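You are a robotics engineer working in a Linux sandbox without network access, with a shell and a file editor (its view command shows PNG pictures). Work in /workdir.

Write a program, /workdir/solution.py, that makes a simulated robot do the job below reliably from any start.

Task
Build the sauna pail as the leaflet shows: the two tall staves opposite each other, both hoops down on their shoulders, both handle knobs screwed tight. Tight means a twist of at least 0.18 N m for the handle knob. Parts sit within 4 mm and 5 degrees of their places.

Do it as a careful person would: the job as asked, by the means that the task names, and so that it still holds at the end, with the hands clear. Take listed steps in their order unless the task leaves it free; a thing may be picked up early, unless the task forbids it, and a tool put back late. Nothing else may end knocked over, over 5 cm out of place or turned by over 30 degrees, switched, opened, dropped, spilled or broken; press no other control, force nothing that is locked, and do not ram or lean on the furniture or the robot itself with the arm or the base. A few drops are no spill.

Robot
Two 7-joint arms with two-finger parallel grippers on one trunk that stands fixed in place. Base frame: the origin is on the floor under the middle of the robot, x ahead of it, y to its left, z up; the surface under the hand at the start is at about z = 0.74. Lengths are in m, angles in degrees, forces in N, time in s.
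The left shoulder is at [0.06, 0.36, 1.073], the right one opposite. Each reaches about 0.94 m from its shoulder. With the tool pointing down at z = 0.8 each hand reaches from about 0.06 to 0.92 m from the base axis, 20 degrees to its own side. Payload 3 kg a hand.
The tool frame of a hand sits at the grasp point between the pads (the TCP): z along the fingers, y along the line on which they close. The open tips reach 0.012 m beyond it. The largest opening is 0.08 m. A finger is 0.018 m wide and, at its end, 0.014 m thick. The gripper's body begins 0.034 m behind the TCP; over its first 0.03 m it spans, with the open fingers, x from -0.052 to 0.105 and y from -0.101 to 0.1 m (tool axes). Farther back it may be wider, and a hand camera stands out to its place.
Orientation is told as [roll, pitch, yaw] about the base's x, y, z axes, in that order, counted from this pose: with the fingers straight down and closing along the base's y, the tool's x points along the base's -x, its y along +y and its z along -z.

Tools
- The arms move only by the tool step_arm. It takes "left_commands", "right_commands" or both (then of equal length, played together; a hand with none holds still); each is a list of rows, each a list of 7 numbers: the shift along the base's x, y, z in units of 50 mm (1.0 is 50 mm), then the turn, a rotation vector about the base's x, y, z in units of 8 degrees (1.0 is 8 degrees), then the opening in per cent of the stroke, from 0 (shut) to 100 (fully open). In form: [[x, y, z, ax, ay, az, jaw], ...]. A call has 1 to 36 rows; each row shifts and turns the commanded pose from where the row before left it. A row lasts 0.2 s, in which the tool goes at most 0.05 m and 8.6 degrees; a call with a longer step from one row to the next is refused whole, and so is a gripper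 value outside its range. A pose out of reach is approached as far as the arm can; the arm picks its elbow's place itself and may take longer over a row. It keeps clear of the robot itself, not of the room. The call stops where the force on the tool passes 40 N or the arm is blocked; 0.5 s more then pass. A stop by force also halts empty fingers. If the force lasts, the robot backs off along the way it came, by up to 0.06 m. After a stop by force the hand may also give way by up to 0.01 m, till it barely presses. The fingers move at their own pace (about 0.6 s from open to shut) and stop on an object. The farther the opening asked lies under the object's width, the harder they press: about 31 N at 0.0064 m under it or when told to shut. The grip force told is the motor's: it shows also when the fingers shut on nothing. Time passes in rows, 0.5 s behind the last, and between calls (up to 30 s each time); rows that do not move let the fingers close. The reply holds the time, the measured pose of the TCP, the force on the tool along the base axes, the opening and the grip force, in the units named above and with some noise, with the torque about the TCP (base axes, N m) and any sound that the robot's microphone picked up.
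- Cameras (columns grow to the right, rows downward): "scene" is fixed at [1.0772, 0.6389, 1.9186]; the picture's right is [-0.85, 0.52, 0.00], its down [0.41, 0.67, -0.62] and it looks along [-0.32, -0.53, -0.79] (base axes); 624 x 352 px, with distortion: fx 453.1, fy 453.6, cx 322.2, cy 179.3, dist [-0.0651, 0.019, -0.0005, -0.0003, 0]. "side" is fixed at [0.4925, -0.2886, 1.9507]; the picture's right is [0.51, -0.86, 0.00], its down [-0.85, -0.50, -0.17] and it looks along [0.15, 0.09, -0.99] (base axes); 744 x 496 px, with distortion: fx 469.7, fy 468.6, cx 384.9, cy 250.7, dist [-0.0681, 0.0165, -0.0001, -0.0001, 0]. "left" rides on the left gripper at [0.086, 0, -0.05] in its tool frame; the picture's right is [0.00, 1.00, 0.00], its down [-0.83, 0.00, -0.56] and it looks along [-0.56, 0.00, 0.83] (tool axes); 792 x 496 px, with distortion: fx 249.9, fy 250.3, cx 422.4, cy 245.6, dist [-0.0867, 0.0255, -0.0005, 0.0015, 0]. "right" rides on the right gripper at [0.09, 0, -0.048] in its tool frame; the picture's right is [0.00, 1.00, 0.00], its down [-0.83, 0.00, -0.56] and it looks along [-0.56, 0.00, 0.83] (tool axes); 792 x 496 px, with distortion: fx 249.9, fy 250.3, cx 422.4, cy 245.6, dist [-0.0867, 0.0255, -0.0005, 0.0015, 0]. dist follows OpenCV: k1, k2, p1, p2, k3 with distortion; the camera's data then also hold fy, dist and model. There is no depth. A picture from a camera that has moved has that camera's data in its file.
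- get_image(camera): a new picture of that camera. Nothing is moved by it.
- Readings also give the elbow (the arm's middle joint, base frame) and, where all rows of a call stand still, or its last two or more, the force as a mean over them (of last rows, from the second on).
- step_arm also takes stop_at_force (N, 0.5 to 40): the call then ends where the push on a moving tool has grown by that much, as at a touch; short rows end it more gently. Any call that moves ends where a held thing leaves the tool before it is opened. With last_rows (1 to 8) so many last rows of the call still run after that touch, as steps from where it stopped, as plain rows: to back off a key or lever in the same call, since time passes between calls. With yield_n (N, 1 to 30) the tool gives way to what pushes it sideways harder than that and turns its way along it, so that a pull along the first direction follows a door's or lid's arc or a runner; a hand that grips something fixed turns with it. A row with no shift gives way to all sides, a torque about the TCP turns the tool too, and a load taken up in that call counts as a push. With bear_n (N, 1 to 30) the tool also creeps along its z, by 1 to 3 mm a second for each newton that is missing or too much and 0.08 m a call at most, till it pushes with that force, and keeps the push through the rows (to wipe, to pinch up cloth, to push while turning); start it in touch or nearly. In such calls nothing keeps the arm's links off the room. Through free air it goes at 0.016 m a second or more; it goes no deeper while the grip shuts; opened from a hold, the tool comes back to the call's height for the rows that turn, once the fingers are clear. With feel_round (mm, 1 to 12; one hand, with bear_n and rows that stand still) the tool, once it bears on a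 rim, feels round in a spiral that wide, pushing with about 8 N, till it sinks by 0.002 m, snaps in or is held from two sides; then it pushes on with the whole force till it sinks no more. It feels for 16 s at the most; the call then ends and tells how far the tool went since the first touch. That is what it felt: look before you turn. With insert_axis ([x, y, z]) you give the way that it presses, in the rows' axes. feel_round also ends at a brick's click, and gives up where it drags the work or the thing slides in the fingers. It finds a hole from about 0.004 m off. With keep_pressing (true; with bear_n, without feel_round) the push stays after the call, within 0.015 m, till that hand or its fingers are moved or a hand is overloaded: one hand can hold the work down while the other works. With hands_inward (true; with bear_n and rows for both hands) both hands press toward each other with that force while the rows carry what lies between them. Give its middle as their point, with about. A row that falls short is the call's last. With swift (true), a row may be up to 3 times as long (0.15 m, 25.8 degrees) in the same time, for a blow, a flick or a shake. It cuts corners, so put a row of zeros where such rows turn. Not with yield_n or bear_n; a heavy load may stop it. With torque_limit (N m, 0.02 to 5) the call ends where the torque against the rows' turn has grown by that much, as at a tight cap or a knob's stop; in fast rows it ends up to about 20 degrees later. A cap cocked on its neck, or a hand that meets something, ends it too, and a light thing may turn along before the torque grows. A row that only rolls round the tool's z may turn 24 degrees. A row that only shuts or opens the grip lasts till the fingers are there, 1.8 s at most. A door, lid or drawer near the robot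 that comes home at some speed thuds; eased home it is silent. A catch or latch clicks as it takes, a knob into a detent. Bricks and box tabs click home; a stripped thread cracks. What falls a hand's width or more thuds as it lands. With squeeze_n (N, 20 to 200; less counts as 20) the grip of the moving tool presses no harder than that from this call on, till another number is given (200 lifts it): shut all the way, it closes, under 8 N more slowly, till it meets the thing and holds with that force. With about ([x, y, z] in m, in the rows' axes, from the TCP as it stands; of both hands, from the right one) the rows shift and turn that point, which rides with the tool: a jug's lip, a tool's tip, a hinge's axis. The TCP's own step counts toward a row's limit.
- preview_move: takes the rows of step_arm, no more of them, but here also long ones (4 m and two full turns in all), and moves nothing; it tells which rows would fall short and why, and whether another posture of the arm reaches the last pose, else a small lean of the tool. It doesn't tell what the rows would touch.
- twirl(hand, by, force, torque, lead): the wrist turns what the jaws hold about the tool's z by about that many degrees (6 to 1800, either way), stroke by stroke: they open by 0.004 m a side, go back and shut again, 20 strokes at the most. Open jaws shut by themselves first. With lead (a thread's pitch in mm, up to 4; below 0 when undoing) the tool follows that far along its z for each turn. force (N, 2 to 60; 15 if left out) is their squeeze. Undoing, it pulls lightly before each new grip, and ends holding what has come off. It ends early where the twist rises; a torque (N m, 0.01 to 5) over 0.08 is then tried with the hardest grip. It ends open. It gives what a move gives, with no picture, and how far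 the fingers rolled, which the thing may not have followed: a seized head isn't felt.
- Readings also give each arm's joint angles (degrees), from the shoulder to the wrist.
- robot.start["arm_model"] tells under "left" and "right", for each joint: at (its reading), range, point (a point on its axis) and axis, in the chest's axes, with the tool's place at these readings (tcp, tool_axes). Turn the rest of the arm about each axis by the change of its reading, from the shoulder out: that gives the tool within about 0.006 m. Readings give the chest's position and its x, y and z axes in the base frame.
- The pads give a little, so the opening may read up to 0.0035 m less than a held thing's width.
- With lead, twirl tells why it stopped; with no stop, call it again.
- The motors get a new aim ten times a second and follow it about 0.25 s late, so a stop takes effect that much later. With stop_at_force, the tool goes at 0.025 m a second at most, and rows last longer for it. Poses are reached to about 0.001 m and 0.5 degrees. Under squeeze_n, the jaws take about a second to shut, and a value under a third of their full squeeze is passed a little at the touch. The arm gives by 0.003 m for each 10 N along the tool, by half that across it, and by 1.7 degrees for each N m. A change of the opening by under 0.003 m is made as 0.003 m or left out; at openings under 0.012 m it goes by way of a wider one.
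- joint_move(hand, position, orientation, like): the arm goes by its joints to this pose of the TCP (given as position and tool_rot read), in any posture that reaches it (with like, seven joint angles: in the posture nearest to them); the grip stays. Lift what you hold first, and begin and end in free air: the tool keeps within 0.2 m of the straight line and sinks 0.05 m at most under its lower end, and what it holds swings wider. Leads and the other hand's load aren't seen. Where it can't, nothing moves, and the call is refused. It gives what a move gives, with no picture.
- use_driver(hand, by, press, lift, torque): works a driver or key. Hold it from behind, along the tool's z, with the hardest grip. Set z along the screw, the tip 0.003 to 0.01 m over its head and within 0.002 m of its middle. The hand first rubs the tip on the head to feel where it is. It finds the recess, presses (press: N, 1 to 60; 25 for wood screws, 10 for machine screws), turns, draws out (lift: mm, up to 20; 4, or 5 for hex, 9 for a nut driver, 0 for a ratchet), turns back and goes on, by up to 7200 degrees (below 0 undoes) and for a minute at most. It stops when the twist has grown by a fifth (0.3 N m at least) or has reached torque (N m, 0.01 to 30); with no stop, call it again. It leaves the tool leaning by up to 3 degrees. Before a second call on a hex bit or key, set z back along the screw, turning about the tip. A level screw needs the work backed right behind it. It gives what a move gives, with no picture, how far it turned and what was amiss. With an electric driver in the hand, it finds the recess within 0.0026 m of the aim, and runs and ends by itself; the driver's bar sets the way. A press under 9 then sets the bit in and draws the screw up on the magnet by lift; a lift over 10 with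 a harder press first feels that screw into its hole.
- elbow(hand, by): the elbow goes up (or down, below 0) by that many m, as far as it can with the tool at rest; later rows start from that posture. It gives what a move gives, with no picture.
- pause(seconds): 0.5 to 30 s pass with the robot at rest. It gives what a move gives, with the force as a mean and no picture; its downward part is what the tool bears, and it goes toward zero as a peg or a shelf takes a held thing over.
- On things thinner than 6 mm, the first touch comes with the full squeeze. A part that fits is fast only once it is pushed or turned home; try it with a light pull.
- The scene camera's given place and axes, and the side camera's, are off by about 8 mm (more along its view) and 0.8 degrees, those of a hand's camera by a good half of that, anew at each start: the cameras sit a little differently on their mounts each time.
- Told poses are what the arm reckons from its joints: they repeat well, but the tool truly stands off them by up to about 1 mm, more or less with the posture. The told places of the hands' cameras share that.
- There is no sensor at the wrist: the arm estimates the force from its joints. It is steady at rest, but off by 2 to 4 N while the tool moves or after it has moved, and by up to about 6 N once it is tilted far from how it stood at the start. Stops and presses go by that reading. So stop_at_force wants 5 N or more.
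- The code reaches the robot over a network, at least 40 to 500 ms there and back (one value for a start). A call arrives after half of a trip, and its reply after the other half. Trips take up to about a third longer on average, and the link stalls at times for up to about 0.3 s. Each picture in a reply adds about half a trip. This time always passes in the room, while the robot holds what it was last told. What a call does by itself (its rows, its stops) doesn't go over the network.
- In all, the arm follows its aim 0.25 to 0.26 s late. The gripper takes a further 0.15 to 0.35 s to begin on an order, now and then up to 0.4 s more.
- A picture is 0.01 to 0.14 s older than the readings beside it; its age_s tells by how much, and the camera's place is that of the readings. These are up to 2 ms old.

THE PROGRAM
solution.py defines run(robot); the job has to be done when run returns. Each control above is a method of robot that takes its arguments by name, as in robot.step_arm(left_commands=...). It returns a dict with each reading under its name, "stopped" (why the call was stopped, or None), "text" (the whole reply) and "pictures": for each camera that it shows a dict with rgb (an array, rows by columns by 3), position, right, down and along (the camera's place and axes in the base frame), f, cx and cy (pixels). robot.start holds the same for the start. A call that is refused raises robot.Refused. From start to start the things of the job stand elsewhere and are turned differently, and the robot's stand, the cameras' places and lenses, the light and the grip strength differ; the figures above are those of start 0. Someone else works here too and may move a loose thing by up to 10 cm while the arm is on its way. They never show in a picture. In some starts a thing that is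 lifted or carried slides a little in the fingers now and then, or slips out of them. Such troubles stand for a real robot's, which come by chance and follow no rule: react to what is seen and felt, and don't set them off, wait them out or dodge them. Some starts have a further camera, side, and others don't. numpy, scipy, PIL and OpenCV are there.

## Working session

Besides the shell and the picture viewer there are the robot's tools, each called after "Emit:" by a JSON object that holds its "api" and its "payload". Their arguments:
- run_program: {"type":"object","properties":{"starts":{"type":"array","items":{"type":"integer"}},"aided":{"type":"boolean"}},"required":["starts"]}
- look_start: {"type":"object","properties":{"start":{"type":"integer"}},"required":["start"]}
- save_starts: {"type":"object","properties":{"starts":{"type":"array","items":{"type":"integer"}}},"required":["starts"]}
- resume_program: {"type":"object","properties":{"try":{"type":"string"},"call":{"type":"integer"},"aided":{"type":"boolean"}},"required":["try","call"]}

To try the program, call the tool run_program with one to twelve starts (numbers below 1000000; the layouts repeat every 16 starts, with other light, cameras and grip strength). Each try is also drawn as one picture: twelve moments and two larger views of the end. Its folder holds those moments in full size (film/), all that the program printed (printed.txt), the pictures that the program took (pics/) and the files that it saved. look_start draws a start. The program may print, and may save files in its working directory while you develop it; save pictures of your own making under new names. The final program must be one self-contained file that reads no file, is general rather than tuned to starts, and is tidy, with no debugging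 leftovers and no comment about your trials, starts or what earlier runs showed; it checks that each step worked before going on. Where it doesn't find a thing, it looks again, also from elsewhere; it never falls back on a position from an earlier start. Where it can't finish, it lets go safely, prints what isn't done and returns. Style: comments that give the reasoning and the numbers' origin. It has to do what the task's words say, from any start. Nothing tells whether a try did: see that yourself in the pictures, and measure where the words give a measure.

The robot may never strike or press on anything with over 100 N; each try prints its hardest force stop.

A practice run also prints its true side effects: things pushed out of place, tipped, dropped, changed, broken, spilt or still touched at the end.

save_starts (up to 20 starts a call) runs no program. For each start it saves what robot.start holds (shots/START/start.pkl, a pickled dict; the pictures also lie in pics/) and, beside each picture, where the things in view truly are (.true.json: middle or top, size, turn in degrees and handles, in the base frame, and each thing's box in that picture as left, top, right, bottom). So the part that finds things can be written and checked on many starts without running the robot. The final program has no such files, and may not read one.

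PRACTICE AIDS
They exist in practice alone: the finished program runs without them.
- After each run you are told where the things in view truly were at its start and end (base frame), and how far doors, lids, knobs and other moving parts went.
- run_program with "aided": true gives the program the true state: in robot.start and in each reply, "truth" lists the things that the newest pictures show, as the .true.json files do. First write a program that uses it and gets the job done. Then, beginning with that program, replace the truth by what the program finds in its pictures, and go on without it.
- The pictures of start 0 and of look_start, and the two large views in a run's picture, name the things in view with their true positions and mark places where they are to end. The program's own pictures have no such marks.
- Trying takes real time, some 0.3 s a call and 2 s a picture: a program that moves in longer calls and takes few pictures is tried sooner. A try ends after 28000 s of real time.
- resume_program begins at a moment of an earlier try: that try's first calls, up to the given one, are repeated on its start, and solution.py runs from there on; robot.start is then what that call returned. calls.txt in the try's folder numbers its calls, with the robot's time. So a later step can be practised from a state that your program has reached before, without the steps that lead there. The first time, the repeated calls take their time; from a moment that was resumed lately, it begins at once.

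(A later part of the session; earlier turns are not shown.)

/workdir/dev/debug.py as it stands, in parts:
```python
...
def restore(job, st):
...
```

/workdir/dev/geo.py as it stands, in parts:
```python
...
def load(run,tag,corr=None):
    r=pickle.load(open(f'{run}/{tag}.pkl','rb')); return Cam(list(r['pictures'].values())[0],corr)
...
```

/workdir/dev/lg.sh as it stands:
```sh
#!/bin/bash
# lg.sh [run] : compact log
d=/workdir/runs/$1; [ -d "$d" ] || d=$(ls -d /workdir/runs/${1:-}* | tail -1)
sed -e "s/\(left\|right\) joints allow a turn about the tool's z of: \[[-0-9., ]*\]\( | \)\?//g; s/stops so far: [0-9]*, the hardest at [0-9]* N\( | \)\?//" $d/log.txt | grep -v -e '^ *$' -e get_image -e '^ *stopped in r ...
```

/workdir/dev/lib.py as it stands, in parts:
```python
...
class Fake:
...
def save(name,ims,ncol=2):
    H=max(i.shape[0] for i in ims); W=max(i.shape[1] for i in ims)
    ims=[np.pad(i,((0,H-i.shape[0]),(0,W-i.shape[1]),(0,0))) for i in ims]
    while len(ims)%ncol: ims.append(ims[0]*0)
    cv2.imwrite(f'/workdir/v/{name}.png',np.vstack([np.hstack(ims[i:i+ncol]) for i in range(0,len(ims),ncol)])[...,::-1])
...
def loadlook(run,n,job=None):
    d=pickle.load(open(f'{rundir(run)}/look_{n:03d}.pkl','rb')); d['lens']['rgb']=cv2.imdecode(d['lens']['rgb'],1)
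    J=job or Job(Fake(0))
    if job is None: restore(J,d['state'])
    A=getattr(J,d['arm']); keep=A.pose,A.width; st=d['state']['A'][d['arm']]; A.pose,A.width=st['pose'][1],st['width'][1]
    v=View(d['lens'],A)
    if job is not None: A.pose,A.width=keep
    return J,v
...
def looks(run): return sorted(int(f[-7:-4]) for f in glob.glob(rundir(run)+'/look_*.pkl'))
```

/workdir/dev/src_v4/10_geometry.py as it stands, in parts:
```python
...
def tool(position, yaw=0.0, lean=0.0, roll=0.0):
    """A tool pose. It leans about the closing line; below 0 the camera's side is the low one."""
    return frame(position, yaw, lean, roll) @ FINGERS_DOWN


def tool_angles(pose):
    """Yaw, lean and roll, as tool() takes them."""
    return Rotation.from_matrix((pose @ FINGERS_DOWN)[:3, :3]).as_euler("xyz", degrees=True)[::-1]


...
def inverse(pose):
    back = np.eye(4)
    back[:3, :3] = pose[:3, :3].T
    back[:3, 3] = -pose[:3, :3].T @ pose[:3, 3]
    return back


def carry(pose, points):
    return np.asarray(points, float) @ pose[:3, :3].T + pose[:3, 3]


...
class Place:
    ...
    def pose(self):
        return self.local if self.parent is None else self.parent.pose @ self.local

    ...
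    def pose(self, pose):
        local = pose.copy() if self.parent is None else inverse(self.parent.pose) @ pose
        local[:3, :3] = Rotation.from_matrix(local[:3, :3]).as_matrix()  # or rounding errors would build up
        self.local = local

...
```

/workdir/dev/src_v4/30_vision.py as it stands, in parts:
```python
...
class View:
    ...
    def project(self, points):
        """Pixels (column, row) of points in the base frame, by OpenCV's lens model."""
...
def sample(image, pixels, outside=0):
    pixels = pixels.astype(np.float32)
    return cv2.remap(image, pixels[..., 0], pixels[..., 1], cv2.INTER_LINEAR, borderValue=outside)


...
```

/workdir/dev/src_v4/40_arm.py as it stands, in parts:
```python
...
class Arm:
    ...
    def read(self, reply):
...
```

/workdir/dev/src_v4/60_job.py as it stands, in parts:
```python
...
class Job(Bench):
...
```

View /workdir/v/a.png

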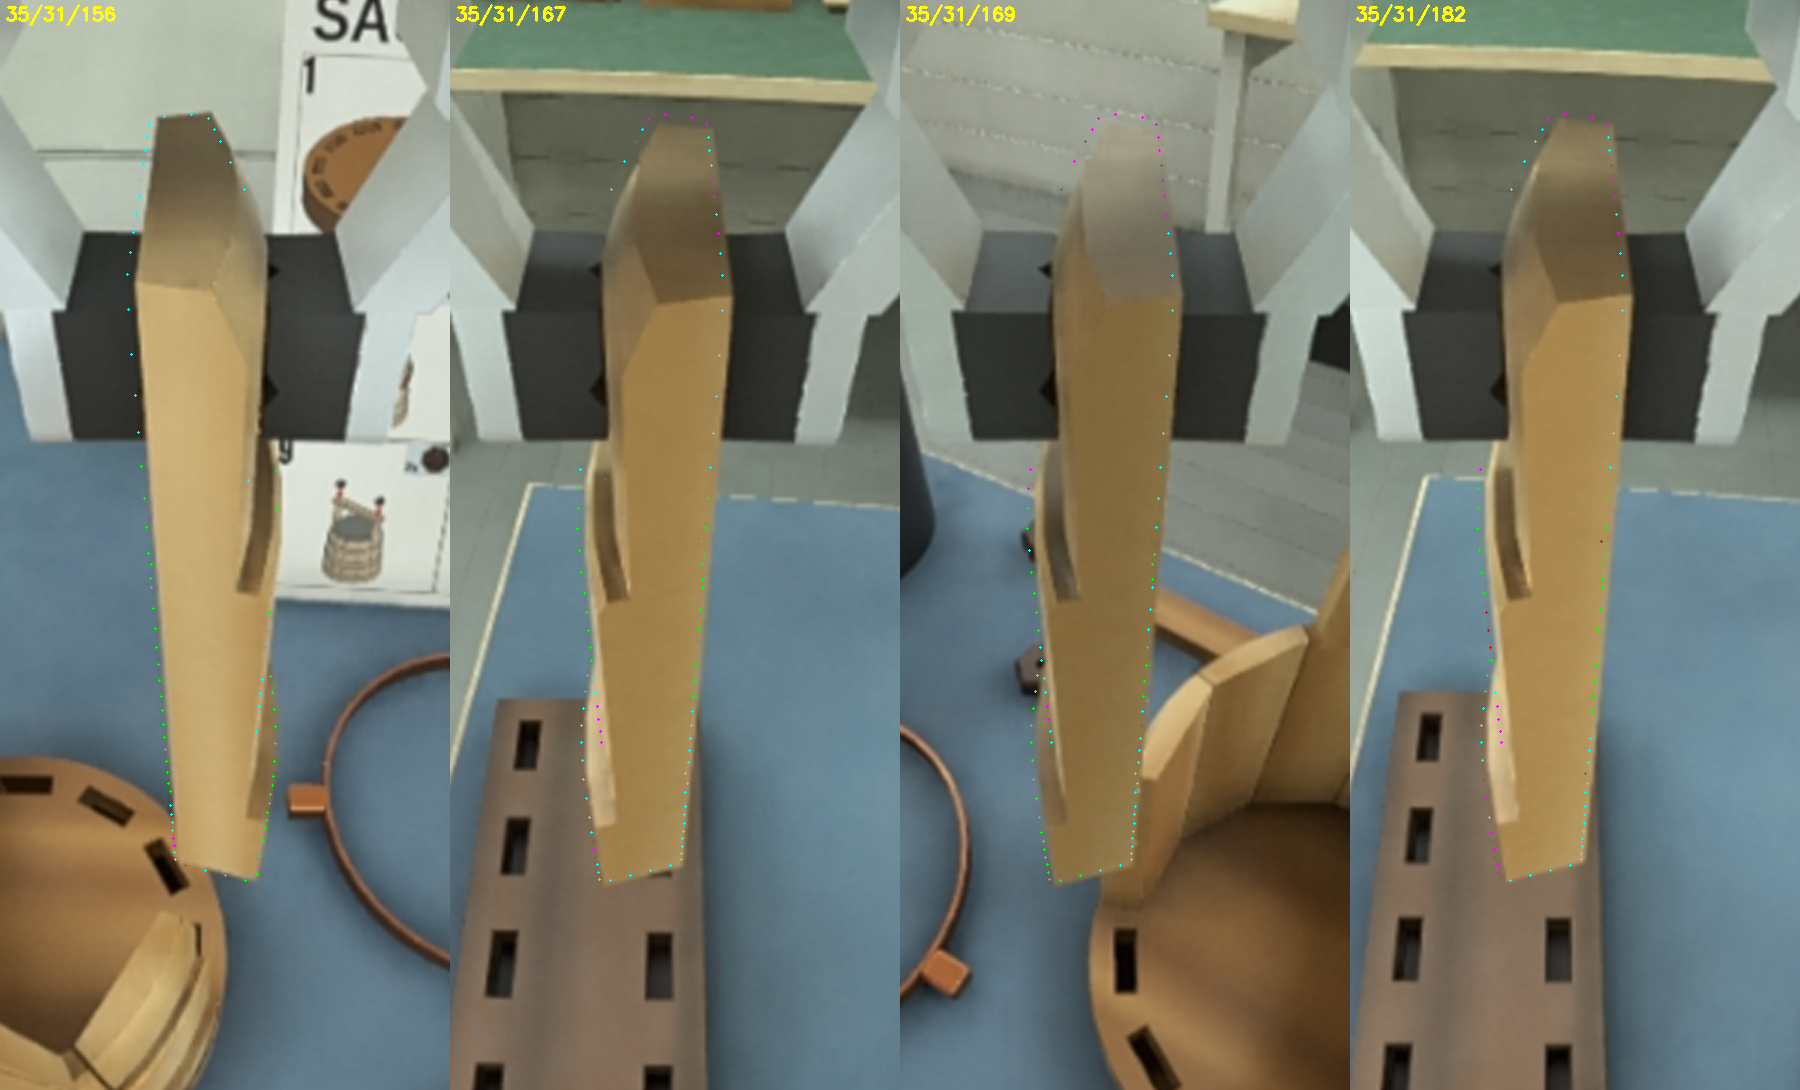

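```bash
cd /workdir; dev/lg.sh 035_start26 | awk '/^#26[5-9]/{f=1} /^#30[5-9]/{f=0} f' | cut -c1-200 | head -70
```

```text
#266 t=642.9 left rows=15 p=[0.6414, -0.1455, 0.8805] r=[0.7, 38.5, 136.2] F=[2.8, 0.8, 0.4] w=0.0139 g=38.1
 > follow wide hoop ok 0.99 n=52 in hand [1.5 0.1 -0.7] [-0.5 1.8 -0.5]
 > track pail ok 0.91 n=68 moved [-0.4 0.4 -0.3] [-0. -0. -0.1] -> pail [722.3 -224.4 738.6] yaw 45.4 tilt 0.1
#268 t=645.6 left rows=20 touch p=[0.6465, -0.1501, 0.8738] r=[0.8, 39.3, 135.8] F=[1.7, 0.2, 2.3] w=0.0139 g=37.1 stop=row 9: TOUCH
 > follow wide hoop ok 0.99 n=19 in hand [1.1 0.3 -0.8] [0.2 0.7 0.2]
 > track pail ok 0.83 n=38 moved [-0.2 -0. -0.] [-0. 0. 0.] -> pail [722.2 -224.6 738.6] yaw 45.4 tilt 0.2
 > excess wide hoop 65.1 of -3 [-3.8 -0.3 62.] [0.8 1.6 -0.1]
#270 t=647.6 left rows=5 p=[0.6465, -0.1502, 0.8793] r=[1.2, 39.0, 136.1] F=[2.2, -0.2, 0.5] w=0.0139 g=37.8
 > follow wide hoop ok 0.98 n=29 in hand [1.8 0.4 -1.] [-0.5 1.6 -0.4]
 > track pail ok 0.78 n=32 moved [0.3 -0.1 0.1] [-0. 0. -0.1] -> pail [722.4 -224.4 738.7] yaw 45.3 tilt 0.2
#272 t=650.0 left rows=18 touch p=[0.6423, -0.1506, 0.8732] r=[0.2, 39.2, 135.5] F=[2.1, -0.3, 2.3] w=0.0139 g=37.8 stop=row 7: TOUCH
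 > follow wide hoop ok 1.00 n=18 in hand [1.9 1.1 -1.4] [-0.4 1.5 -0.3]
 > track pail ok 0.87 n=54 moved [0.1 -0.1 0.2] [-0. 0. 0.1] -> pail [722.5 -224.5 738.9] yaw 45.4 tilt 0.2
 > excess wide hoop 59.5 of -3 [-0.4 1.9 58.5] [-0.4 0.4 0.]
#274 t=651.9 left rows=5 p=[0.6418, -0.1498, 0.8799] r=[0.8, 38.6, 136.0] F=[2.5, -0.8, 0.2] w=0.0139 g=38.3
 > follow wide hoop ok 0.99 n=30 in hand [1.8 0.7 -1.1] [-0.5 1.5 -0.4]
 > track pail ok 0.73 n=44 moved [-0.1 -0.1 -0.2] [-0. -0. -0.1] -> pail [722.5 -224.6 738.6] yaw 45.3 tilt 0.2
#276 t=656.3 left rows=20 touch p=[0.6452, -0.1452, 0.8265] r=[1.2, 38.9, 136.0] F=[1.5, 0.1, 1.5] w=0.0139 g=38.0
 left hand out of reach, approached as far as the arm can: row 17 (row 17: joint 1, 2 at its end (1 is at the shoulder); short by 0.006 m and 0.0 degrees) | 
 > follow wide hoop ok 1.00 n=2 in hand [1.8 0.7 -1.1] [-0.5 1.5 -0.4]
 > track pail ok 0.95 n=30 moved [0.5 -0. 0.5] [-0. 0. 0.1] -> pail [722.9 -224.3 739.1] yaw 45.5 tilt 0.3
 > excess wide hoop 11.5 of -3 [1.8 -2.6 11.2] [0.1 0.2 -0.2]
#278 t=660.0 left rows=14 p=[0.6455, -0.1451, 0.8805] r=[1.2, 38.9, 136.1] F=[2.4, 0.2, -1.7] w=0.0139 g=37.2
 > follow wide hoop ok 0.99 n=33 in hand [1.8 0.5 -1.] [-0.4 1.8 -0.4]
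 > track pail ok 0.80 n=46 moved [-0.5 0. -0.7] [-0. -0. -0.1] -> pail [722.5 -224.6 738.4] yaw 45.4 tilt 0.3
 > TROUBLE the wide hoop is caught
 > STATE 279 put_back 
#280 t=671.2 left rows=36 p=[0.5057, 0.1377, 1.0287] r=[1.0, 38.9, -131.9] F=[1.0, 1.3, -6.0] w=0.0139 g=37.8
#281 t=679.0 left rows=36 p=[0.5785, 0.1494, 1.0284] r=[0.5, 38.7, 98.7] F=[0.8, -0.5, 1.3] w=0.0139 g=37.7
#282 t=681.2 left rows=29 p=[0.8315, 0.1886, 1.0249] r=[0.7, 38.9, 98.7] F=[1.3, 0.2, 3.5] w=0.0 g=28.5 stop=row 9: the held thing left the tool
 heard: thud | row 9: the held thing left the tool
 > TROUBLE the wide hoop is not in the fingers
 > STATE 282 locate 
#283 t=682.7 left rows=2 p=[0.8314, 0.1887, 1.025] r=[0.6, 39.0, 98.6] F=[1.1, 0.5, 3.2] w=0.0401 g=0.1
#284 t=687.2 left rows=19 p=[0.7527, 0.1156, 1.0395] r=[0.0, -0.3, 0.1] F=[0.5, 1.3, -0.8] w=0.0401 g=0.1
#285 t=688.2 elbow left rows=0 {'by': 0.053352614595546966} p=[0.7529, 0.116, 1.0397] r=[0.0, -0.3, 0.1] F=[0.0, 0.8, -1.3] w=0.0401 g=0.0
 left hand out of reach, approached as far as the arm can: row 1
 > arrived [0.1 0.2 0.3] [-0. -0.3 -0.1] posture (20, 1, (0.67), ([0.3 , 0.28, 1.28])) elbow [0.34 0.37 1.23]
 > search True 0.98 n=226 wide hoop [850.2 83.4 739.8] yaw 100.2 tilt 0.1
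 > STATE 286 set_part wide hoop
 > PICK left wide hoop [850.2 83.4 739.8] yaw 100.2 tilt 0.1 [0. 37. 0.] [0.108 0. 0.017]
#287 t=693.4 left rows=17 p=[0.7719, 0.1346, 0.9793] r=[-0.2, 9.3, 25.3] F=[0.5, -0.5, 0.7] w=0.0401 g=0.0
 left hand out of reach, approached as far as the arm can: row 5 (row 5: joint 1 at its end (1 is at the shoulder); short by 0.009 m and 4.0 degrees) | 
 > TROUBLE the left arm fell short
 > STATE 287 set_part wide hoop
 > PICK left wide hoop [850.2 83.4 739.8] yaw 100.2 tilt 0.1 [0. 37. 0.] [0.108 0. 0.017]
#288 t=694.6 left rows=14 p=[0.7748, 0.1385, 0.9685] r=[-0.2, 10.8, 29.6] F=[0.4, -0.4, 1.1] w=0.0401 g=0.0
 left hand out of reach, approached as far as the arm can: row 2 (row 2: joint 1 at its end (1 is at the shoulder); short by 0.006 m and 3.0 degrees) | 
 > TROUBLE the left arm fell short
 > STATE 288 set_part wide hoop
 > PICK left wide hoop [850.2 83.4 739.8] yaw 100.2 tilt 0.1 [0. 37. 0.] [0.108 0. 0.017]
#289 t=698.0 left rows=13 p=[0.831, 0.1898, 0.7988] r=[0.1, 36.8, 100.1] F=[1.3, -0.5, 3.7] w=0.0401 g=0.1
#290 t=699.6 elbow left rows=0 {'by': 0.09282041660256035} p=[0.8309, 0.1899, 0.7987] r=[0.2, 37.0, 100.2] F=[1.7, -1.7, 2.1] w=0.0401 g=0.1
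 left hand out of reach, approached as far as the arm can: row 1
 > arrived [-0.3 0.1 0.] [-0.2 0. 0.] posture (76, 1, (0.68), ([0.38, 0.32, 1.15])) elbow [0.38 0.41 1.12]
 > track wide hoop ok 0.92 n=177 moved [0.2 1.2 -0.7] [-0. 0.1 -0.] -> wide hoop [849. 83.4 739.1] yaw 100.2 tilt 0.1
#292 t=702.3 left rows=9 p=[0.8287, 0.1906, 0.7554] r=[0.1, 36.9, 100.6] F=[0.8, -0.2, 4.1] w=0.0401 g=0.1
#293 t=703.8 left rows=2 p=[0.8288, 0.1907, 0.7556] r=[0.0, 36.8, 100.5] F=[0.9, 0.0, 4.2] w=0.0139 g=38.3
#294 t=705.8 left rows=7 p=[0.8299, 0.1893, 0.8058] r=[0.0, 36.9, 100.0] F=[2.0, 0.1, 0.0] w=0.0139 g=38.1
 > follow wide hoop ok 1.00 n=111 in hand [-0.2 0.1 -0.1] [0.2 -0. -0.]
#296 t=718.2 left rows=36 p=[0.5063, 0.1368, 1.0098] r=[-0.2, 37.1, 38.5] F=[-0.6, -1.6, -0.9] w=0.0139 g=38.0
#297 t=726.0 left rows=36 p=[0.5061, 0.1365, 1.0107] r=[-0.1, 37.6, 137.9] F=[2.6, -0.4, -0.4] w=0.0139 g=38.0
#298 t=729.0 left rows=12 p=[0.6433, -0.1474, 1.0198] r=[0.2, 37.7, 135.4] F=[2.7, -0.6, 1.2] w=0.0139 g=37.9
#299 t=730.0 elbow left rows=0 {'by': 0.15887766429005823} p=[0.6437, -0.1471, 1.0201] r=[0.2, 37.7, 135.4] F=[2.8, -0.5, 0.4] w=0.0139 g=37.9
 left hand out of reach, approached as far as the arm can: row 1
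 > arrived [-1.3 0.2 -0.1] [-0.3 0.5 0.] posture (-190, 0, (0.582), ([0.23, 0.21, 1.31])) elbow [0.37 0.37 1.17]
 > follow wide hoop ok 0.95 n=79 in hand [0.1 0.2 -0.2] [0.1 0.4 -0.]
 > track pail ok 0.94 n=268 moved [0.7 1.1 -0.4] [0.3 -0. -0.] -> pail [722.2 -223.4 738.] yaw 45.3 tilt 0.0
#301 t=736.1 left rows=25 touch p=[0.6445, -0.1476, 0.9178] r=[-0.3, 37.0, 135.1] F=[1.7, -0.4, 0.9] w=0.0139 g=37.5
 > follow wide hoop ok 0.99 n=82 in hand [0.1 0.2 -0.2] [0.1 0.5 0.]
```

```bash
cd /workdir; dev/lg.sh 035_start32 | grep -B14 -A4 TROUBLE | cut -c1-200 | tail -22
```

```text
#480 t=1378.3 right rows=2 p=[0.6532, -0.2361, 0.989] r=[-0.2, -0.2, 82.7] F=[-1.0, -1.1, -0.2] w=0.0438 g=0.1
 > stroke 0.17
#481 t=1379.4 right rows=2 p=[0.6528, -0.236, 0.9879] r=[-1.0, -0.4, 82.7] F=[1.1, 0.5, 9.3] w=0.0442 g=0.4
#482 t=1380.8 right rows=2 p=[0.6523, -0.236, 0.9889] r=[-0.2, -0.2, 82.4] F=[-0.6, 0.5, 8.0] w=0.0298 g=36.6
#483 t=1382.2 right rows=4 p=[0.6528, -0.2355, 0.9889] r=[-0.2, -0.1, 76.8] F=[-0.3, -1.1, 14.2] w=0.0298 g=37.1
#484 t=1384.1 right rows=2 p=[0.6528, -0.2354, 0.989] r=[-0.2, 0.0, 76.8] F=[-0.9, -2.4, 0.0] w=0.0438 g=0.0
 > stroke 0.22
#485 t=1385.1 right rows=2 p=[0.6528, -0.236, 0.9883] r=[-0.9, -0.3, 76.5] F=[1.5, -0.2, 8.1] w=0.0438 g=0.8
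#486 t=1387.0 right rows=2 p=[0.6528, -0.2359, 0.9893] r=[-0.4, -0.1, 76.5] F=[-0.4, -0.1, 10.1] w=0.0296 g=37.1
#487 t=1388.5 right rows=4 p=[0.6529, -0.2355, 0.9893] r=[-0.4, -0.2, 70.9] F=[-0.7, 1.7, 15.3] w=0.029 g=34.9
#488 t=1390.1 right rows=2 p=[0.653, -0.2357, 0.9892] r=[-0.3, -0.2, 70.9] F=[-1.4, -1.0, -0.2] w=0.044 g=0.1
 > stroke 0.25
#489 t=1391.1 right rows=2 p=[0.653, -0.2356, 0.9892] r=[-0.3, -0.2, 70.9] F=[-1.3, -1.2, -0.3] w=0.044 g=0.1
#490 t=1393.2 right rows=7 p=[0.6516, -0.237, 0.9962] r=[-0.4, -0.2, 70.4] F=[-0.4, -0.6, -0.6] w=0.044 g=0.0
 > TROUBLE the right arm fell short
 > STATE 490 set_knob second knob
#491 t=1395.7 right rows=9 p=[0.6511, -0.2365, 1.0067] r=[0.0, 0.1, 112.0] F=[-0.8, -1.3, -0.2] w=0.044 g=0.0
 > arrived [-0.3 0.2 0.6] [-0. 0.1 0.2] posture (-100, 1, (0.535), ([0.21, -0.33, 1.36])) elbow [0.21 -0.35 1.36]
#492 t=1397.3 right rows=5 p=[0.6519, -0.2368, 0.9918] r=[0.0, 0.1, 112.5] F=[-1.2, -1.1, 0.7] w=0.044 g=0.0
```

```bash
cd /workdir; dev/lg.sh 035_start32 | awk '/^#46[0-9]/{f=1} /^#479/{f=0} f' | cut -c1-200 | head -30; echo; grep -E '^#(24[6-9]|25[0-9]|26[0-6]|276|28[4-9]|290|29[6-9]|30[0-9]) .*left rows' runs/035_start26/log.txt | sed -e 's/ F=.* q=/ q=/; s/stop=.*//' | cut -c1-200
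```

```text
#460 t=1347.4 right rows=6 p=[0.6522, -0.2364, 1.0075] r=[0.8, 0.3, 99.1] F=[-0.6, -1.8, -0.4] w=0.0429 g=0.0
 > track pail ok 0.90 n=268 moved [0.3 -0.2 -1.1] [-0. 0.1 0.5] -> pail [716.1 -193.1 738.3] yaw 33.6 tilt 0.2
 > knob seen 0.88 [-1.4 0. 1.5] [0. -0. 18.7]
 > STATE 461 tighten second knob
#462 t=1350.3 right rows=5 p=[0.6523, -0.2355, 1.0069] r=[0.0, 0.2, 112.3] F=[-1.5, -1.3, 0.8] w=0.0429 g=0.1
 > arrived [-0.8 -1.2 0.4] [0. 0.2 -0.1] posture (-100, 1, (0.535), ([0.21, -0.33, 1.36])) elbow [0.21 -0.35 1.36]
#463 t=1352.0 right rows=5 p=[0.6519, -0.2366, 0.992] r=[0.0, -0.3, 112.3] F=[-0.8, -0.5, 0.9] w=0.0429 g=0.1
#464 t=1353.9 right rows=2 p=[0.6523, -0.2365, 0.992] r=[0.1, -0.3, 112.3] F=[-0.1, 0.1, 1.0] w=0.0293 g=36.8
#465 t=1355.3 right rows=4 p=[0.6522, -0.2365, 0.992] r=[0.0, -0.2, 106.7] F=[-1.8, -1.8, 6.7] w=0.0293 g=36.9
#466 t=1357.2 right rows=2 p=[0.6521, -0.2365, 0.992] r=[0.0, -0.2, 106.7] F=[-0.4, -0.9, 1.0] w=0.0443 g=0.1
 > stroke 0.07
#467 t=1359.1 right rows=2 p=[0.6521, -0.2365, 0.9921] r=[0.0, -0.2, 106.7] F=[-0.6, -1.0, 1.0] w=0.0293 g=36.6
#468 t=1360.5 right rows=4 p=[0.6523, -0.237, 0.9919] r=[-0.2, -0.2, 100.4] F=[-4.6, -1.6, 11.7] w=0.0293 g=37.0
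#469 t=1362.4 right rows=2 p=[0.6522, -0.2374, 0.992] r=[-0.2, -0.2, 100.3] F=[-0.7, -1.1, 0.6] w=0.0443 g=0.1
 > stroke 0.1
#470 t=1363.8 right rows=2 p=[0.652, -0.2374, 0.992] r=[-0.2, -0.2, 100.3] F=[-1.2, -0.9, 0.6] w=0.0293 g=37.2
#471 t=1365.2 right rows=4 p=[0.6519, -0.2374, 0.9912] r=[-0.1, -0.1, 94.7] F=[-3.8, -3.2, 16.1] w=0.0293 g=36.9
#472 t=1367.1 right rows=2 p=[0.6521, -0.2373, 0.9913] r=[-0.1, -0.1, 94.6] F=[0.6, -0.9, 1.1] w=0.0442 g=0.0
 > stroke 0.18
#473 t=1368.1 right rows=2 p=[0.652, -0.2374, 0.9886] r=[-0.6, -0.1, 94.6] F=[-1.7, -1.5, 9.8] w=0.0442 g=0.0
#474 t=1369.5 right rows=2 p=[0.6531, -0.2363, 0.9891] r=[-0.2, -0.2, 94.6] F=[-0.1, -1.3, 7.9] w=0.0299 g=37.2
#475 t=1371.0 right rows=4 p=[0.6532, -0.2365, 0.9891] r=[-0.2, -0.2, 88.8] F=[-0.9, -2.3, 11.8] w=0.0299 g=36.8
#476 t=1372.8 right rows=2 p=[0.6535, -0.2364, 0.9892] r=[-0.2, -0.2, 88.7] F=[-0.8, -2.2, -0.4] w=0.0438 g=0.0
 > stroke 0.21
#477 t=1373.8 right rows=2 p=[0.653, -0.2365, 0.9882] r=[-1.0, -0.4, 88.3] F=[1.9, 0.2, 9.4] w=0.0442 g=0.9
#478 t=1375.3 right rows=2 p=[0.6529, -0.236, 0.989] r=[-0.1, -0.2, 88.2] F=[0.6, -0.2, 11.3] w=0.0299 g=36.9

#246 t=607.6 step_arm left rows=11 {} p=[0.6438, -0.1469, 0.8811] r=[0.8, 37.8, 136.3] q=[164, -91, -97, 92, -115, 52, -138] 
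#248 t=611.2 step_arm left rows=18 {'stop_at_force': 8} p=[0.6413, -0.147, 0.8363] r=[0.8, 37.8, 136.3] q=[164, -99, -96, 91, -123, 52, -139] 
#250 t=614.5 step_arm left rows=12 {} p=[0.6416, -0.1474, 0.8804] r=[0.7, 37.8, 136.2] q=[164, -90, -98, 92, -115, 51, -137] 
#252 t=618.1 step_arm left rows=18 {'stop_at_force': 8} p=[0.6454, -0.1462, 0.8357] r=[1.3, 38.4, 135.6] q=[164, -100, -97, 90, -122, 51, -141] 
#254 t=621.4 step_arm left rows=12 {} p=[0.6451, -0.1461, 0.8805] r=[1.3, 38.4, 135.6] q=[164, -90, -99, 92, -114, 49, -139] 
#256 t=625.0 step_arm left rows=18 {'stop_at_force': 8} p=[0.6432, -0.147, 0.8362] r=[0.5, 38.4, 135.1] q=[164, -99, -97, 91, -123, 51, -140] 
#258 t=628.3 step_arm left rows=12 {} p=[0.6436, -0.147, 0.8803] r=[0.5, 38.4, 135.1] q=[164, -90, -99, 92, -115, 49, -138] 
#260 t=631.7 step_arm left rows=18 {'stop_at_force': 8} p=[0.6446, -0.1475, 0.8416] r=[1.1, 38.2, 136.5] q=[164, -99, -96, 91, -122, 52, -140] 
#262 t=634.8 step_arm left rows=11 {} p=[0.6443, -0.1475, 0.8805] r=[1.1, 38.2, 136.5] q=[164, -92, -97, 92, -116, 51, -138] 
#264 t=639.0 step_arm left rows=18 {'stop_at_force': 8} p=[0.6419, -0.1457, 0.8224] r=[0.7, 38.9, 136.1] q=[164, -99, -99, 90, -124, 49, -138] 
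#266 t=642.9 step_arm left rows=15 {} p=[0.6414, -0.1455, 0.8805] r=[0.7, 38.5, 136.2] q=[164, -88, -100, 93, -114, 49, -136] 
#276 t=656.3 step_arm left rows=20 {'stop_at_force': 8} p=[0.6452, -0.1452, 0.8265] r=[1.2, 38.9, 136.0] q=[164, -99, -98, 90, -123, 49, -139] 
#284 t=687.2 step_arm left rows=19 {} p=[0.7527, 0.1156, 1.0395] r=[0.0, -0.3, 0.1] q=[162, -56, -113, 68, -50, 85, 40] 
#285 t=688.2 elbow left rows=0 {'by': 0.053352614595546966} p=[0.7529, 0.116, 1.0397] r=[0.0, -0.3, 0.1] q=[163, -53, -117, 68, -46, 84, 39] 
#287 t=693.4 step_arm left rows=17 {} p=[0.7719, 0.1346, 0.9793] r=[-0.2, 9.3, 25.3] q=[164, -79, -90, 53, -73, 101, 64] 
#288 t=694.6 step_arm left rows=14 {} p=[0.7748, 0.1385, 0.9685] r=[-0.2, 10.8, 29.6] q=[164, -80, -90, 52, -72, 100, 67] 
#289 t=698.0 step_arm left rows=13 {} p=[0.831, 0.1898, 0.7988] r=[0.1, 36.8, 100.1] q=[149, -88, -112, 66, -43, 50, 114] 
#290 t=699.6 elbow left rows=0 {'by': 0.09282041660256035} p=[0.8309, 0.1899, 0.7987] r=[0.2, 37.0, 100.2] q=[163, -70, -142, 68, 2, 43, 95] 
#296 t=718.2 step_arm left rows=36 {} p=[0.5063, 0.1368, 1.0098] r=[-0.2, 37.1, 38.5] q=[122, -34, -99, 120, 0, 71, 66] 
#297 t=726.0 step_arm left rows=36 {} p=[0.5061, 0.1365, 1.0107] r=[-0.1, 37.6, 137.9] q=[103, -75, -82, 148, -98, 50, -141] 
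#298 t=729.0 step_arm left rows=12 {} p=[0.6433, -0.1474, 1.0198] r=[0.2, 37.7, 135.4] q=[163, -75, -94, 93, -98, 54, -142] 
#299 t=730.0 elbow left rows=0 {'by': 0.15887766429005823} p=[0.6437, -0.1471, 1.0201] r=[0.2, 37.7, 135.4] q=[164, -71, -97, 93, -94, 50, -141] 
#301 t=736.1 step_arm left rows=25 {'stop_at_force': 8} p=[0.6445, -0.1476, 0.9178] r=[-0.3, 37.0, 135.1] q=[164, -87, -96, 93, -111, 54, -140] 
#303 t=739.5 step_arm left rows=12 {'stop_at_force': 8} p=[0.6442, -0.1475, 0.8782] r=[0.1, 37.3, 135.4] q=[164, -93, -96, 92, -116, 53, -140] 
#305 t=743.2 step_arm left rows=18 {'stop_at_force': 8} p=[0.643, -0.1457, 0.8302] r=[1.1, 38.2, 136.4] q=[164, -99, -98, 90, -123, 51, -139] 
#307 t=746.8 step_arm left rows=13 {} p=[0.6431, -0.1457, 0.8808] r=[1.1, 38.2, 136.4] q=[164, -89, -99, 92, -114, 49, -137] 
#309 t=750.4 step_arm left rows=18 {'stop_at_force': 8} p=[0.643, -0.1464, 0.8356] r=[0.9, 37.8, 135.8] q=[164, -99, -97, 91, -122, 52, -140] 
```

```bash
cd /workdir; python - <<'E'
import pickle, numpy as np
s=pickle.load(open('shots/0/start.pkl','rb'))
for a in ('left','right'):
    m=s['arm_model'][a]; print(a); 
    for k in m: print('  ',k,np.round(m[k],3).tolist())
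E
grep -l "at its end" runs/03[0-9]_*/log.txt | head -30; grep -h -o "\(left\|right\) hand out of reach[^(]*(row [0-9]*: joint [0-9, ]* at its end" runs/03[0-9]_*/log.txt | sed 's/out of reach.*: joint/joint/' | sort | uniq -c; cat dev/kin.py | head -60
```

```text
left
   at [4.48, 6.86, 4.44, 110.72, -0.58, 62.43, 9.12]
   range [[-164.0, 164.0], [-99.0, 99.0], [-164.0, 164.0], [6.0, 174.0], [-164.0, 164.0], [-33.0, 179.0], [-209.0, 119.0]]
   point [[0.06, 0.36, 0.0], [0.06, 0.36, 0.0], [0.098, 0.357, 0.314], [0.178, 0.344, 0.304], [0.552, 0.285, 0.199], [0.552, 0.285, 0.199], [0.639, 0.271, 0.092]]
   axis [[0.0, 0.0, -1.0], [0.078, 0.997, 0.0], [-0.119, 0.009, -0.993], [0.154, 0.988, -0.009], [-0.875, 0.141, 0.463], [0.159, 0.987, -0.0], [-0.0, 0.0, 1.0]]
runs/035_start26/log.txt
      2 left hand joint 1 at its end
     15 left hand joint 1, 2 at its end
import numpy as np, pickle
from scipy.spatial.transform import Rotation as Rot
R0=np.diag([-1.,1,-1])
def Rrpy(r,p,y): return Rot.from_euler('xyz',[r,p,y],degrees=True).as_matrix()@R0
AM=pickle.load(open('/workdir/shots/0/start.pkl','rb'))['arm_model']; CH=np.array([0,0,1.073])
def rod(a,t):
    K=np.array([[0,-a[2],a[1]],[a[2],0,-a[0]],[-a[1],a[0],0]]); return np.eye(3)+np.sin(t)*K+(1-np.cos(t))*K@K
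def fk(h,q):
    m=AM[h]; R=np.eye(3); t=np.zeros(3); P=[];A=[]
    for i in range(7):
        p=R@m['point'][i]+t; a=R@m['axis'][i]; a/=np.linalg.norm(a); P.append(p+CH);A.append(a)
        Q=rod(a,np.radians(q[i]-m['at'][i])); R=Q@R; t=Q@(t-p)+p
    return R@m['tcp']+t+CH, R@np.array(m['tool_axes']).T, np.array(P),np.array(A)
def ik(h,p,R,q,q3=0):
    q=np.array(q,float)
    for it in range(60):
        x,Rx,P,A=fk(h,q); e=np.r_[p-x,0.3*Rot.from_matrix(R@Rx.T).as_rotvec(),0.01*np.radians(q3-q[2])]
        J=np.vstack([np.cross(A,x-P).T,0.3*A.T,0.01*np.eye(7)[2]])
        d=np.linalg.solve(J.T@J+1e-5*np.eye(7)+0.02*(e@e)*np.eye(7),J.T@e); d*=min(1,0.3/abs(d).max()); q+=np.degrees(d); q[3]=max(q[3],28)
        if abs(d).max()<1e-4: break
    return q,np.linalg.norm(e[:6]),np.linalg.norm(P[4]-P[0])
def solve(h,p,pitch,yaw,q3=0):
    q=np.array(AM[h]['at']); p0=fk(h,q)[0]
    for f in (0.25,.5,.75,1): q,e,d=ik(h,p0+(np.array(p)-p0)*f,Rrpy(0,pitch*f,yaw*f),q,q3*f)
    return q,e,d
if __name__=='__main__':
    def pr(t,h,p,pitch,yaw,q3=0):
        q,e,d=solve(h,p,pitch,yaw,q3); print(f'{t:28s}',np.round(p,3),pitch,yaw,np.round(q).astype(int),f'err {e*1e3:.0f} d {d:.3f}')
    for q3 in (0,30,-30,60,-60): pr('type2 rack0 q3=%d'%q3,'right',[0.58,-0.02,0.88],-30,-90,q3)
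    for p in ([0.659,0.257,0.95],[0.659,0.257,1.0],[0.594,0.264,0.88],[0.648,0.152,0.88]):
        for pit in (-10,-20,-30,-45): pr('type1','right',p,pit,84)
    C=np.array([0.735,-0.2,0.88])
    for phi,typ in ((45,1),(75,1),(-15,2),(15,2),(30,2),(150,2),(165,2),(180,2),(195,2),(225,1),(255,1)):
        a=np.radians(phi); y=phi-90 if typ==1 else phi+90
        if y>230: y-=360
        pr(f'slot {phi} t{typ}','right',C+0.08*np.array([np.cos(a),np.sin(a),0]),-30,y)
    for p0 in (-15,0,15,30,45,60):
        a=np.radians(p0+90)
        for z in (0.81,1.02): pr(f'L ear {p0}','left',np.r_[C[:2]+0.106*np.array([np.cos(a),np.sin(a)]),z],45,90+p0)
        for z in (0.81,1.02): pr(f'R ear {p0}','right',np.r_[C[:2]-0.106*np.array([np.cos(a),np.sin(a)]),z],45,-90+p0)Traceback (most recent call last):
  File "<stdin>", line 5, in <module>
    return _wrapfunc(a, 'round', decimals=decimals, out=out)
    return _wrapit(obj, method, *args, **kwds)
    result = getattr(arr, method)(*args, **kwds)
numpy._core._exceptions._UFuncOutputCastingError: Cannot cast ufunc 'multiply' output from dtype('float64') to dtype('bool') with casting rule 'same_kind'
```

```bash
cd /workdir; grep -E '^#.*(step_arm|elbow) left ' runs/035_start26/log.txt | sed -e 's/ F=.* q=/ q=/; s/stop=.*//; s/step_arm left//' | cut -c1-160 | head -24
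echo; python - <<'E'
import glob,re,numpy as np
for f in sorted(glob.glob('/workdir/runs/03[05]_*/log.txt')):
    out=[]
    for h in ('left','right'):
        Q=np.array([eval(m) for m in re.findall(r'(?:step_arm|elbow) %s .* q=(\[[^]]*\])'%h,open(f).read())])
        out.append(f"{h[0]} q1 {Q[:,0].min():4d}..{Q[:,0].max():4d} q2 {Q[:,1].min():4d}..{Q[:,1].max():3d} q3 {Q[:,2].min():4d}..{Q[:,2].max():4d} q4<{Q[:,3].max()}")
    print(f[14:25],' | '.join(out))
E
```

```text
#1 t=1.6  rows=5 {} p=[0.6467, 0.2578, 1.1201] r=[0.0, 0.0, -0.1] q=[6, 7, 4, 103, 0, 70, 10] 
#3 t=5.8  rows=11 {} p=[0.45, 0.5003, 1.12] r=[0.0, 0.0, -0.1] q=[-6, -26, -12, 137, -5, 68, -15] 
#206 t=516.0  rows=16 {} p=[0.6319, 0.0866, 0.8716] r=[0.0, 0.1, -0.1] q=[17, 30, 9, 108, -6, 42, 30] 
#208 t=519.8  rows=15 {} p=[0.6323, 0.0866, 0.8705] r=[0.0, -14.9, 90.0] q=[50, 35, -24, 102, 1, 52, 118] 
#210 t=525.9  rows=26 {} p=[0.632, 0.0868, 0.8703] r=[0.0, -15.2, -89.6] q=[-8, 33, 33, 114, -6, 33, -66] 
#212 t=529.5  rows=14 {} p=[0.6312, 0.0857, 0.8716] r=[-0.2, 0.1, -170.1] q=[-10, 37, 39, 107, -31, 47, -125] 
#213 t=530.8 elbow left rows=0 {'by': 0.020087138913338576} p=[0.6311, 0.0855, 0.8719] r=[-0.1, 0.1, -170.1] q=[6, 31, 22, 108, -16, 44, -134] 
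#215 t=538.4  rows=31 {} p=[0.7737, 0.1385, 0.7988] r=[-0.2, 0.5, 52.6] q=[30, 58, -19, 72, 21, 53, 60] 
#217 t=541.1  rows=9 {} p=[0.7755, 0.1392, 0.7568] r=[0.4, -0.2, 53.1] q=[30, 63, -18, 69, 21, 51, 61] 
#218 t=542.4  rows=2 {} p=[0.7756, 0.139, 0.7569] r=[0.0, -0.2, 52.9] q=[30, 63, -18, 69, 21, 51, 61] 
#219 t=544.4  rows=7 {} p=[0.7752, 0.1396, 0.8051] r=[0.3, 0.2, 53.1] q=[31, 58, -21, 71, 22, 55, 60] 
#221 t=546.4  rows=5 {} p=[0.762, 0.1171, 0.7884] r=[-0.7, -0.2, 67.2] q=[35, 59, -22, 74, 24, 51, 75] 
#223 t=549.0  rows=9 {'stop_at_force': 8} p=[0.7615, 0.1175, 0.7567] r=[-0.9, -0.2, 67.7] q=[34, 62, -22, 73, 25, 49, 75] 
#224 t=550.4  rows=2 {} p=[0.7626, 0.117, 0.7568] r=[-0.4, -0.3, 67.7] q=[34, 62, -22, 72, 25, 50, 75] 
#225 t=554.7  rows=18 {} p=[0.8335, 0.1904, 0.7988] r=[-0.1, 36.7, 97.8] q=[10, 64, -6, 62, 52, 56, 74] 
#227 t=557.4  rows=9 {} p=[0.8315, 0.1894, 0.7554] r=[0.3, 37.1, 98.5] q=[9, 70, -5, 59, 53, 54, 73] 
#228 t=558.7  rows=2 {} p=[0.8315, 0.1893, 0.7553] r=[0.1, 37.0, 98.4] q=[9, 69, -5, 59, 53, 54, 73] 
#229 t=560.7  rows=7 {} p=[0.8327, 0.1889, 0.8065] r=[0.1, 37.1, 98.5] q=[10, 63, -5, 63, 52, 55, 75] 
#231 t=573.0  rows=36 {} p=[0.5063, 0.1369, 1.0113] r=[-0.1, 37.1, 36.9] q=[21, 8, -5, 117, 30, 80, 40] 
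#232 t=580.8  rows=36 {} p=[0.5066, 0.1373, 1.0116] r=[-0.2, 36.8, 138.0] q=[79, -18, -60, 155, -25, 0, -181] 
#233 t=583.9  rows=12 {} p=[0.6427, -0.1469, 1.0213] r=[-0.2, 37.1, 135.7] q=[164, -71, -97, 93, -94, 52, -141] 
#234 t=584.8 elbow left rows=0 {'by': 0.14186945765612702} p=[0.6425, -0.147, 1.0217] r=[-0.2, 37.1, 135.7] q=[164, -71, -97, 93, -94, 52, -141] 
#236 t=590.8  rows=25 {'stop_at_force': 8} p=[0.644, -0.1488, 0.9184] r=[0.1, 37.5, 135.9] q=[164, -87, -96, 93, -111, 53, -138] 
#238 t=594.2  rows=12 {'stop_at_force': 8} p=[0.6444, -0.1482, 0.878] r=[-0.1, 37.7, 135.2] q=[164, -93, -97, 92, -117, 53, -139] 

030_start14 l q1  -20..  46 q2  -27.. 72 q3  -22..  40 q4<138 | r q1  -30..  84 q2  -26.. 77 q3  -79..  63 q4<152
030_start15 l q1   -2..  14 q2  -26.. -7 q3  -16..   5 q4<137 | r q1  -41..  48 q2  -27.. 55 q3  -36..  49 q4<137
030_start16 l q1  -11..  69 q2  -40.. 64 q3  -47..  38 q4<138 | r q1  -32..  58 q2  -50.. 79 q3  -54..  46 q4<144
030_start17 l q1  -15.. 137 q2  -26.. 58 q3 -160..  42 q4<137 | r q1  -22..  89 q2  -26.. 71 q3  -73..  55 q4<142
030_start18 l q1   -9..  65 q2  -40.. 66 q3  -48..  39 q4<137 | r q1  -32..  87 q2  -26.. 72 q3  -72..  45 q4<144
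030_start19 l q1   -1..  15 q2  -26.. -5 q3  -16..   6 q4<137 | r q1  -52..  61 q2  -29.. 56 q3  -45..  66 q4<137
030_start20 l q1  -14..  50 q2  -28.. 73 q3  -25..  41 q4<137 | r q1  -30..  83 q2  -26.. 73 q3  -69..  58 q4<150
030_start21 l q1   -4..  10 q2  -26.. -7 q3  -14..   5 q4<137 | r q1  -22..  46 q2  -25.. 67 q3  -38..  61 q4<137
030_start22 l q1    2..  19 q2  -27.. -9 q3  -19..   5 q4<137 | r q1  -30..  83 q2  -27.. 68 q3  -66..  60 q4<137
030_start23 l q1  -18..  47 q2  -29.. 73 q3  -26..  43 q4<138 | r q1  -26..  71 q2  -26.. 68 q3  -64..  63 q4<154
030_start24 l q1   -9..  54 q2  -34.. 60 q3  -41..  44 q4<146 | r q1  -19..  83 q2  -46.. 75 q3  -62..  53 q4<143
030_start28 l q1   -5..   7 q2  -26.. -5 q3  -13..   4 q4<137 | r q1  -16..  63 q2  -31.. 74 q3  -46..  72 q4<137
035_start25 l q1  -12..  53 q2  -29.. 55 q3  -28..  38 q4<137 | r q1  -25..  91 q2  -63.. 60 q3  -70..  46 q4<152
035_start26 l q1  -10.. 164 q2 -100.. 70 q3 -142..  39 q4<155 | r q1  -33..  87 q2  -37.. 72 q3  -77..  46 q4<140
035_start27 l q1  -16..  50 q2  -39.. 57 q3  -48..  50 q4<138 | r q1  -41..  86 q2  -52.. 77 q3  -64..  58 q4<146
035_start29 l q1  -40..  51 q2  -26.. 74 q3  -48..  42 q4<137 | r q1  -43.. 107 q2  -39.. 73 q3  -80..  59 q4<138
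035_start30 l q1  -42.. -33 q2  -26.. -3 q3    0..  12 q4<137 | r q1  -31..  70 q2  -32.. 77 q3  -56..  75 q4<137
035_start31 l q1   -4..  13 q2  -26..  8 q3  -14..   5 q4<137 | r q1  -24..  88 q2  -26.. 63 q3  -71..  49 q4<137
035_start32 l q1  -41.. 164 q2  -82.. 64 q3 -118..  38 q4<152 | r q1  -29..  59 q2  -27.. 78 q3  -52..  49 q4<148
035_start33 l q1  -13.. 141 q2  -26.. 58 q3 -163..  39 q4<138 | r q1  -28..  90 q2  -38.. 71 q3  -72..  47 q4<142
035_start34 l q1   -9.. 164 q2  -81.. 66 q3 -118..  38 q4<151 | r q1  -32..  88 q2  -28.. 70 q3  -75..  45 q4<150
035_start35 l q1   -9..  55 q2  -36.. 59 q3  -44..  52 q4<138 | r q1  -28..  68 q2  -27.. 76 q3  -57..  52 q4<151
035_start36 l q1  -13..  47 q2  -29.. 71 q3  -26..  41 q4<138 | r q1  -26..  84 q2  -26.. 73 q3  -70..  61 q4<154
035_start37 l q1   -5..   8 q2  -26..  0 q3  -13..   4 q4<137 | r q1  -33.. 135 q2   -2.. 76 q3 -158..  42 q4<144
```

```bash
cd /workdir; cat dev/t14.py; cat > dev/t17.py <<'E'
# colour of the held stave's top face, and contrast of the top crease
import sys; exec(open('/workdir/dev/lib.py').read())
def say(*a): pass
out=[]
for d in sorted(glob.glob('/workdir/runs/03[05]_start*')):
    r,s=int(d[14:17]),int(d.split('start')[1])
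    for n in looks((r,s)):
        st=pickle.load(open(f'{d}/look_{n:03d}.pkl','rb')); h=st['state']['A']['right']['held']
        if h[0]!='T' or st['state']['T'][h[1]][1]!='SHORT' or st['arm']!='right': continue
        if 'J' not in globals(): J=Job(Fake(0))
        restore(J,st['state']); _,v=loadlook((r,s),n,J); arm=v.arm; th=arm.held; P=v.tool@inverse(arm.grip.pose)
        near=np.sign(carry(inverse(P),v.pose[:3,3])[1])
        def col(pts): return sample(v.rgb,v.project(carry(P,np.array(pts)))[None])[0].mean(0)
        top=col([(-0.002,y,0.125) for y in np.linspace(-.015,.015,7)]); side=col([(-0.001,near*0.0205,z) for z in np.linspace(.1,.12,5)])
        bg=col([(-0.002,-near*y,0.125) for y in (0.028,0.032)])
        a=col([(-0.002,near*0.014,0.125)]); b=col([(-0.002,near*0.02,0.121)])
        out.append((r,s,n,top[2]/top[0],side[2]/side[0],bg[2]/bg[0],np.linalg.norm(a-b),tool_angles(arm.grip.pose)[1]))
np.save('/tmp/top.npy',out); out=np.array(out); print(len(out))
for k,nm in zip((3,4,5,6),('top','side','bg','crease')): print(nm,np.round(np.percentile(out[:,k],[0,1,5,25,50,75,95,99,100]),2))
print(np.round(out[np.argsort(-out[:,3])[:25]],2))
E
timeout 550 python dev/t17.py
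```

```text
# follow on all logged looks with a held thing: t14.py run start...
import sys; exec(open('/workdir/dev/lib.py').read())
def say(*a): pass
r=int(sys.argv[1])
for s in map(int,sys.argv[2:]):
    last=None; k=0; t0=time.time()
    for n in looks((r,s)):
        d=pickle.load(open(f'{rundir((r,s))}/look_{n:03d}.pkl','rb'))
        if d['state']['A'][d['arm']]['held'][1] is None: last=None; continue
        J,v=loadlook((r,s),n); arm=v.arm
        if last and last[0]==J.things.index(arm.held): arm.grasp,arm.held.local=last[1:]
        else: arm.grasp=arm.held.local=inverse(arm.grip.pose)
        g=arm.grasp; J.follow(arm,v); k+=1
        last=J.things.index(arm.held),arm.grasp,arm.held.local
        w=v.wood_in(arm.held,J.things) if arm.held.shape in (SHORT,TALL) else (0,0)
        if g is not arm.grasp or not arm.in_sight or w[1]>FEW+0.08*w[0]:
            up=upright(arm.pose); dd=inverse(up)@arm.held.pose@arm.grip.pose@inverse(arm.pose)@up
            print(s,n,arm.held.name,'w=%.1f'%(arm.width*1e3),'SLID'*(g is not arm.grasp),'ok' if arm.in_sight else 'FAILED','%.2f n=%.0f'%match([arm.held],[v],J.things),w,delta(np.eye(4),dd),flush=True)
    print(s,'looks',k,'t',round(time.time()-t0))
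811
top [0.42 0.45 0.48 0.52 0.56 0.63 0.8  0.87 0.94]
side [0.34 0.36 0.39 0.43 0.47 0.51 0.56 0.61 0.66]
bg [0.33 0.44 0.47 0.54 0.74 0.87 1.19 1.32 1.39]
crease [  0.41   1.86   3.9   10.81  34.99  60.52  97.66 129.3  167.05]
[[ 35.    29.   165.     0.94   0.45   0.8  167.05 -14.  ]
 [ 35.    29.   163.     0.92   0.45   0.73 156.25 -14.  ]
 [ 35.    29.   161.     0.91   0.48   0.79 139.48 -14.  ]
 [ 30.    23.   192.     0.89   0.44   0.9  107.29 -14.  ]
 [ 30.    23.   190.     0.89   0.47   0.88  97.72 -14.  ]
 [ 30.    23.   194.     0.89   0.41   0.87 103.17 -14.  ]
 [ 35.    34.    93.     0.88   0.46   0.88  90.92 -14.  ]
 [ 30.    22.   169.     0.88   0.44   0.83 133.1  -14.  ]
 [ 35.    36.   149.     0.87   0.44   0.66  85.94 -14.  ]
 [ 30.    16.    84.     0.87   0.46   0.65 123.18 -14.  ]
 [ 35.    31.    90.     0.87   0.47   1.05  35.11   0.  ]
 [ 35.    31.    92.     0.87   0.55   1.02  11.29   0.  ]
 [ 35.    36.   151.     0.86   0.43   0.79  79.68 -14.  ]
 [ 35.    31.    88.     0.86   0.5    0.85  35.53   0.  ]
 [ 30.    16.    82.     0.86   0.47   0.79 117.54 -14.  ]
 [ 35.    35.    82.     0.86   0.46   0.77  87.71 -14.  ]
 [ 35.    36.   153.     0.86   0.42   0.86  73.89 -14.  ]
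 [ 35.    25.    82.     0.85   0.5    0.9   72.07 -14.  ]
 [ 35.    34.    97.     0.85   0.45   0.78  88.84 -14.  ]
 [ 35.    35.    86.     0.84   0.44   0.79  92.13 -14.  ]
 [ 35.    25.    86.     0.84   0.47   0.78  79.34 -14.  ]
 [ 35.    34.    95.     0.84   0.45   0.78  73.46 -14.  ]
 [ 30.    17.   148.     0.84   0.46   0.64  71.7  -14.  ]
 [ 35.    35.    84.     0.83   0.45   0.69  91.75 -14.  ]
 [ 35.    25.    84.     0.83   0.48   0.68  69.41 -14.  ]]
```

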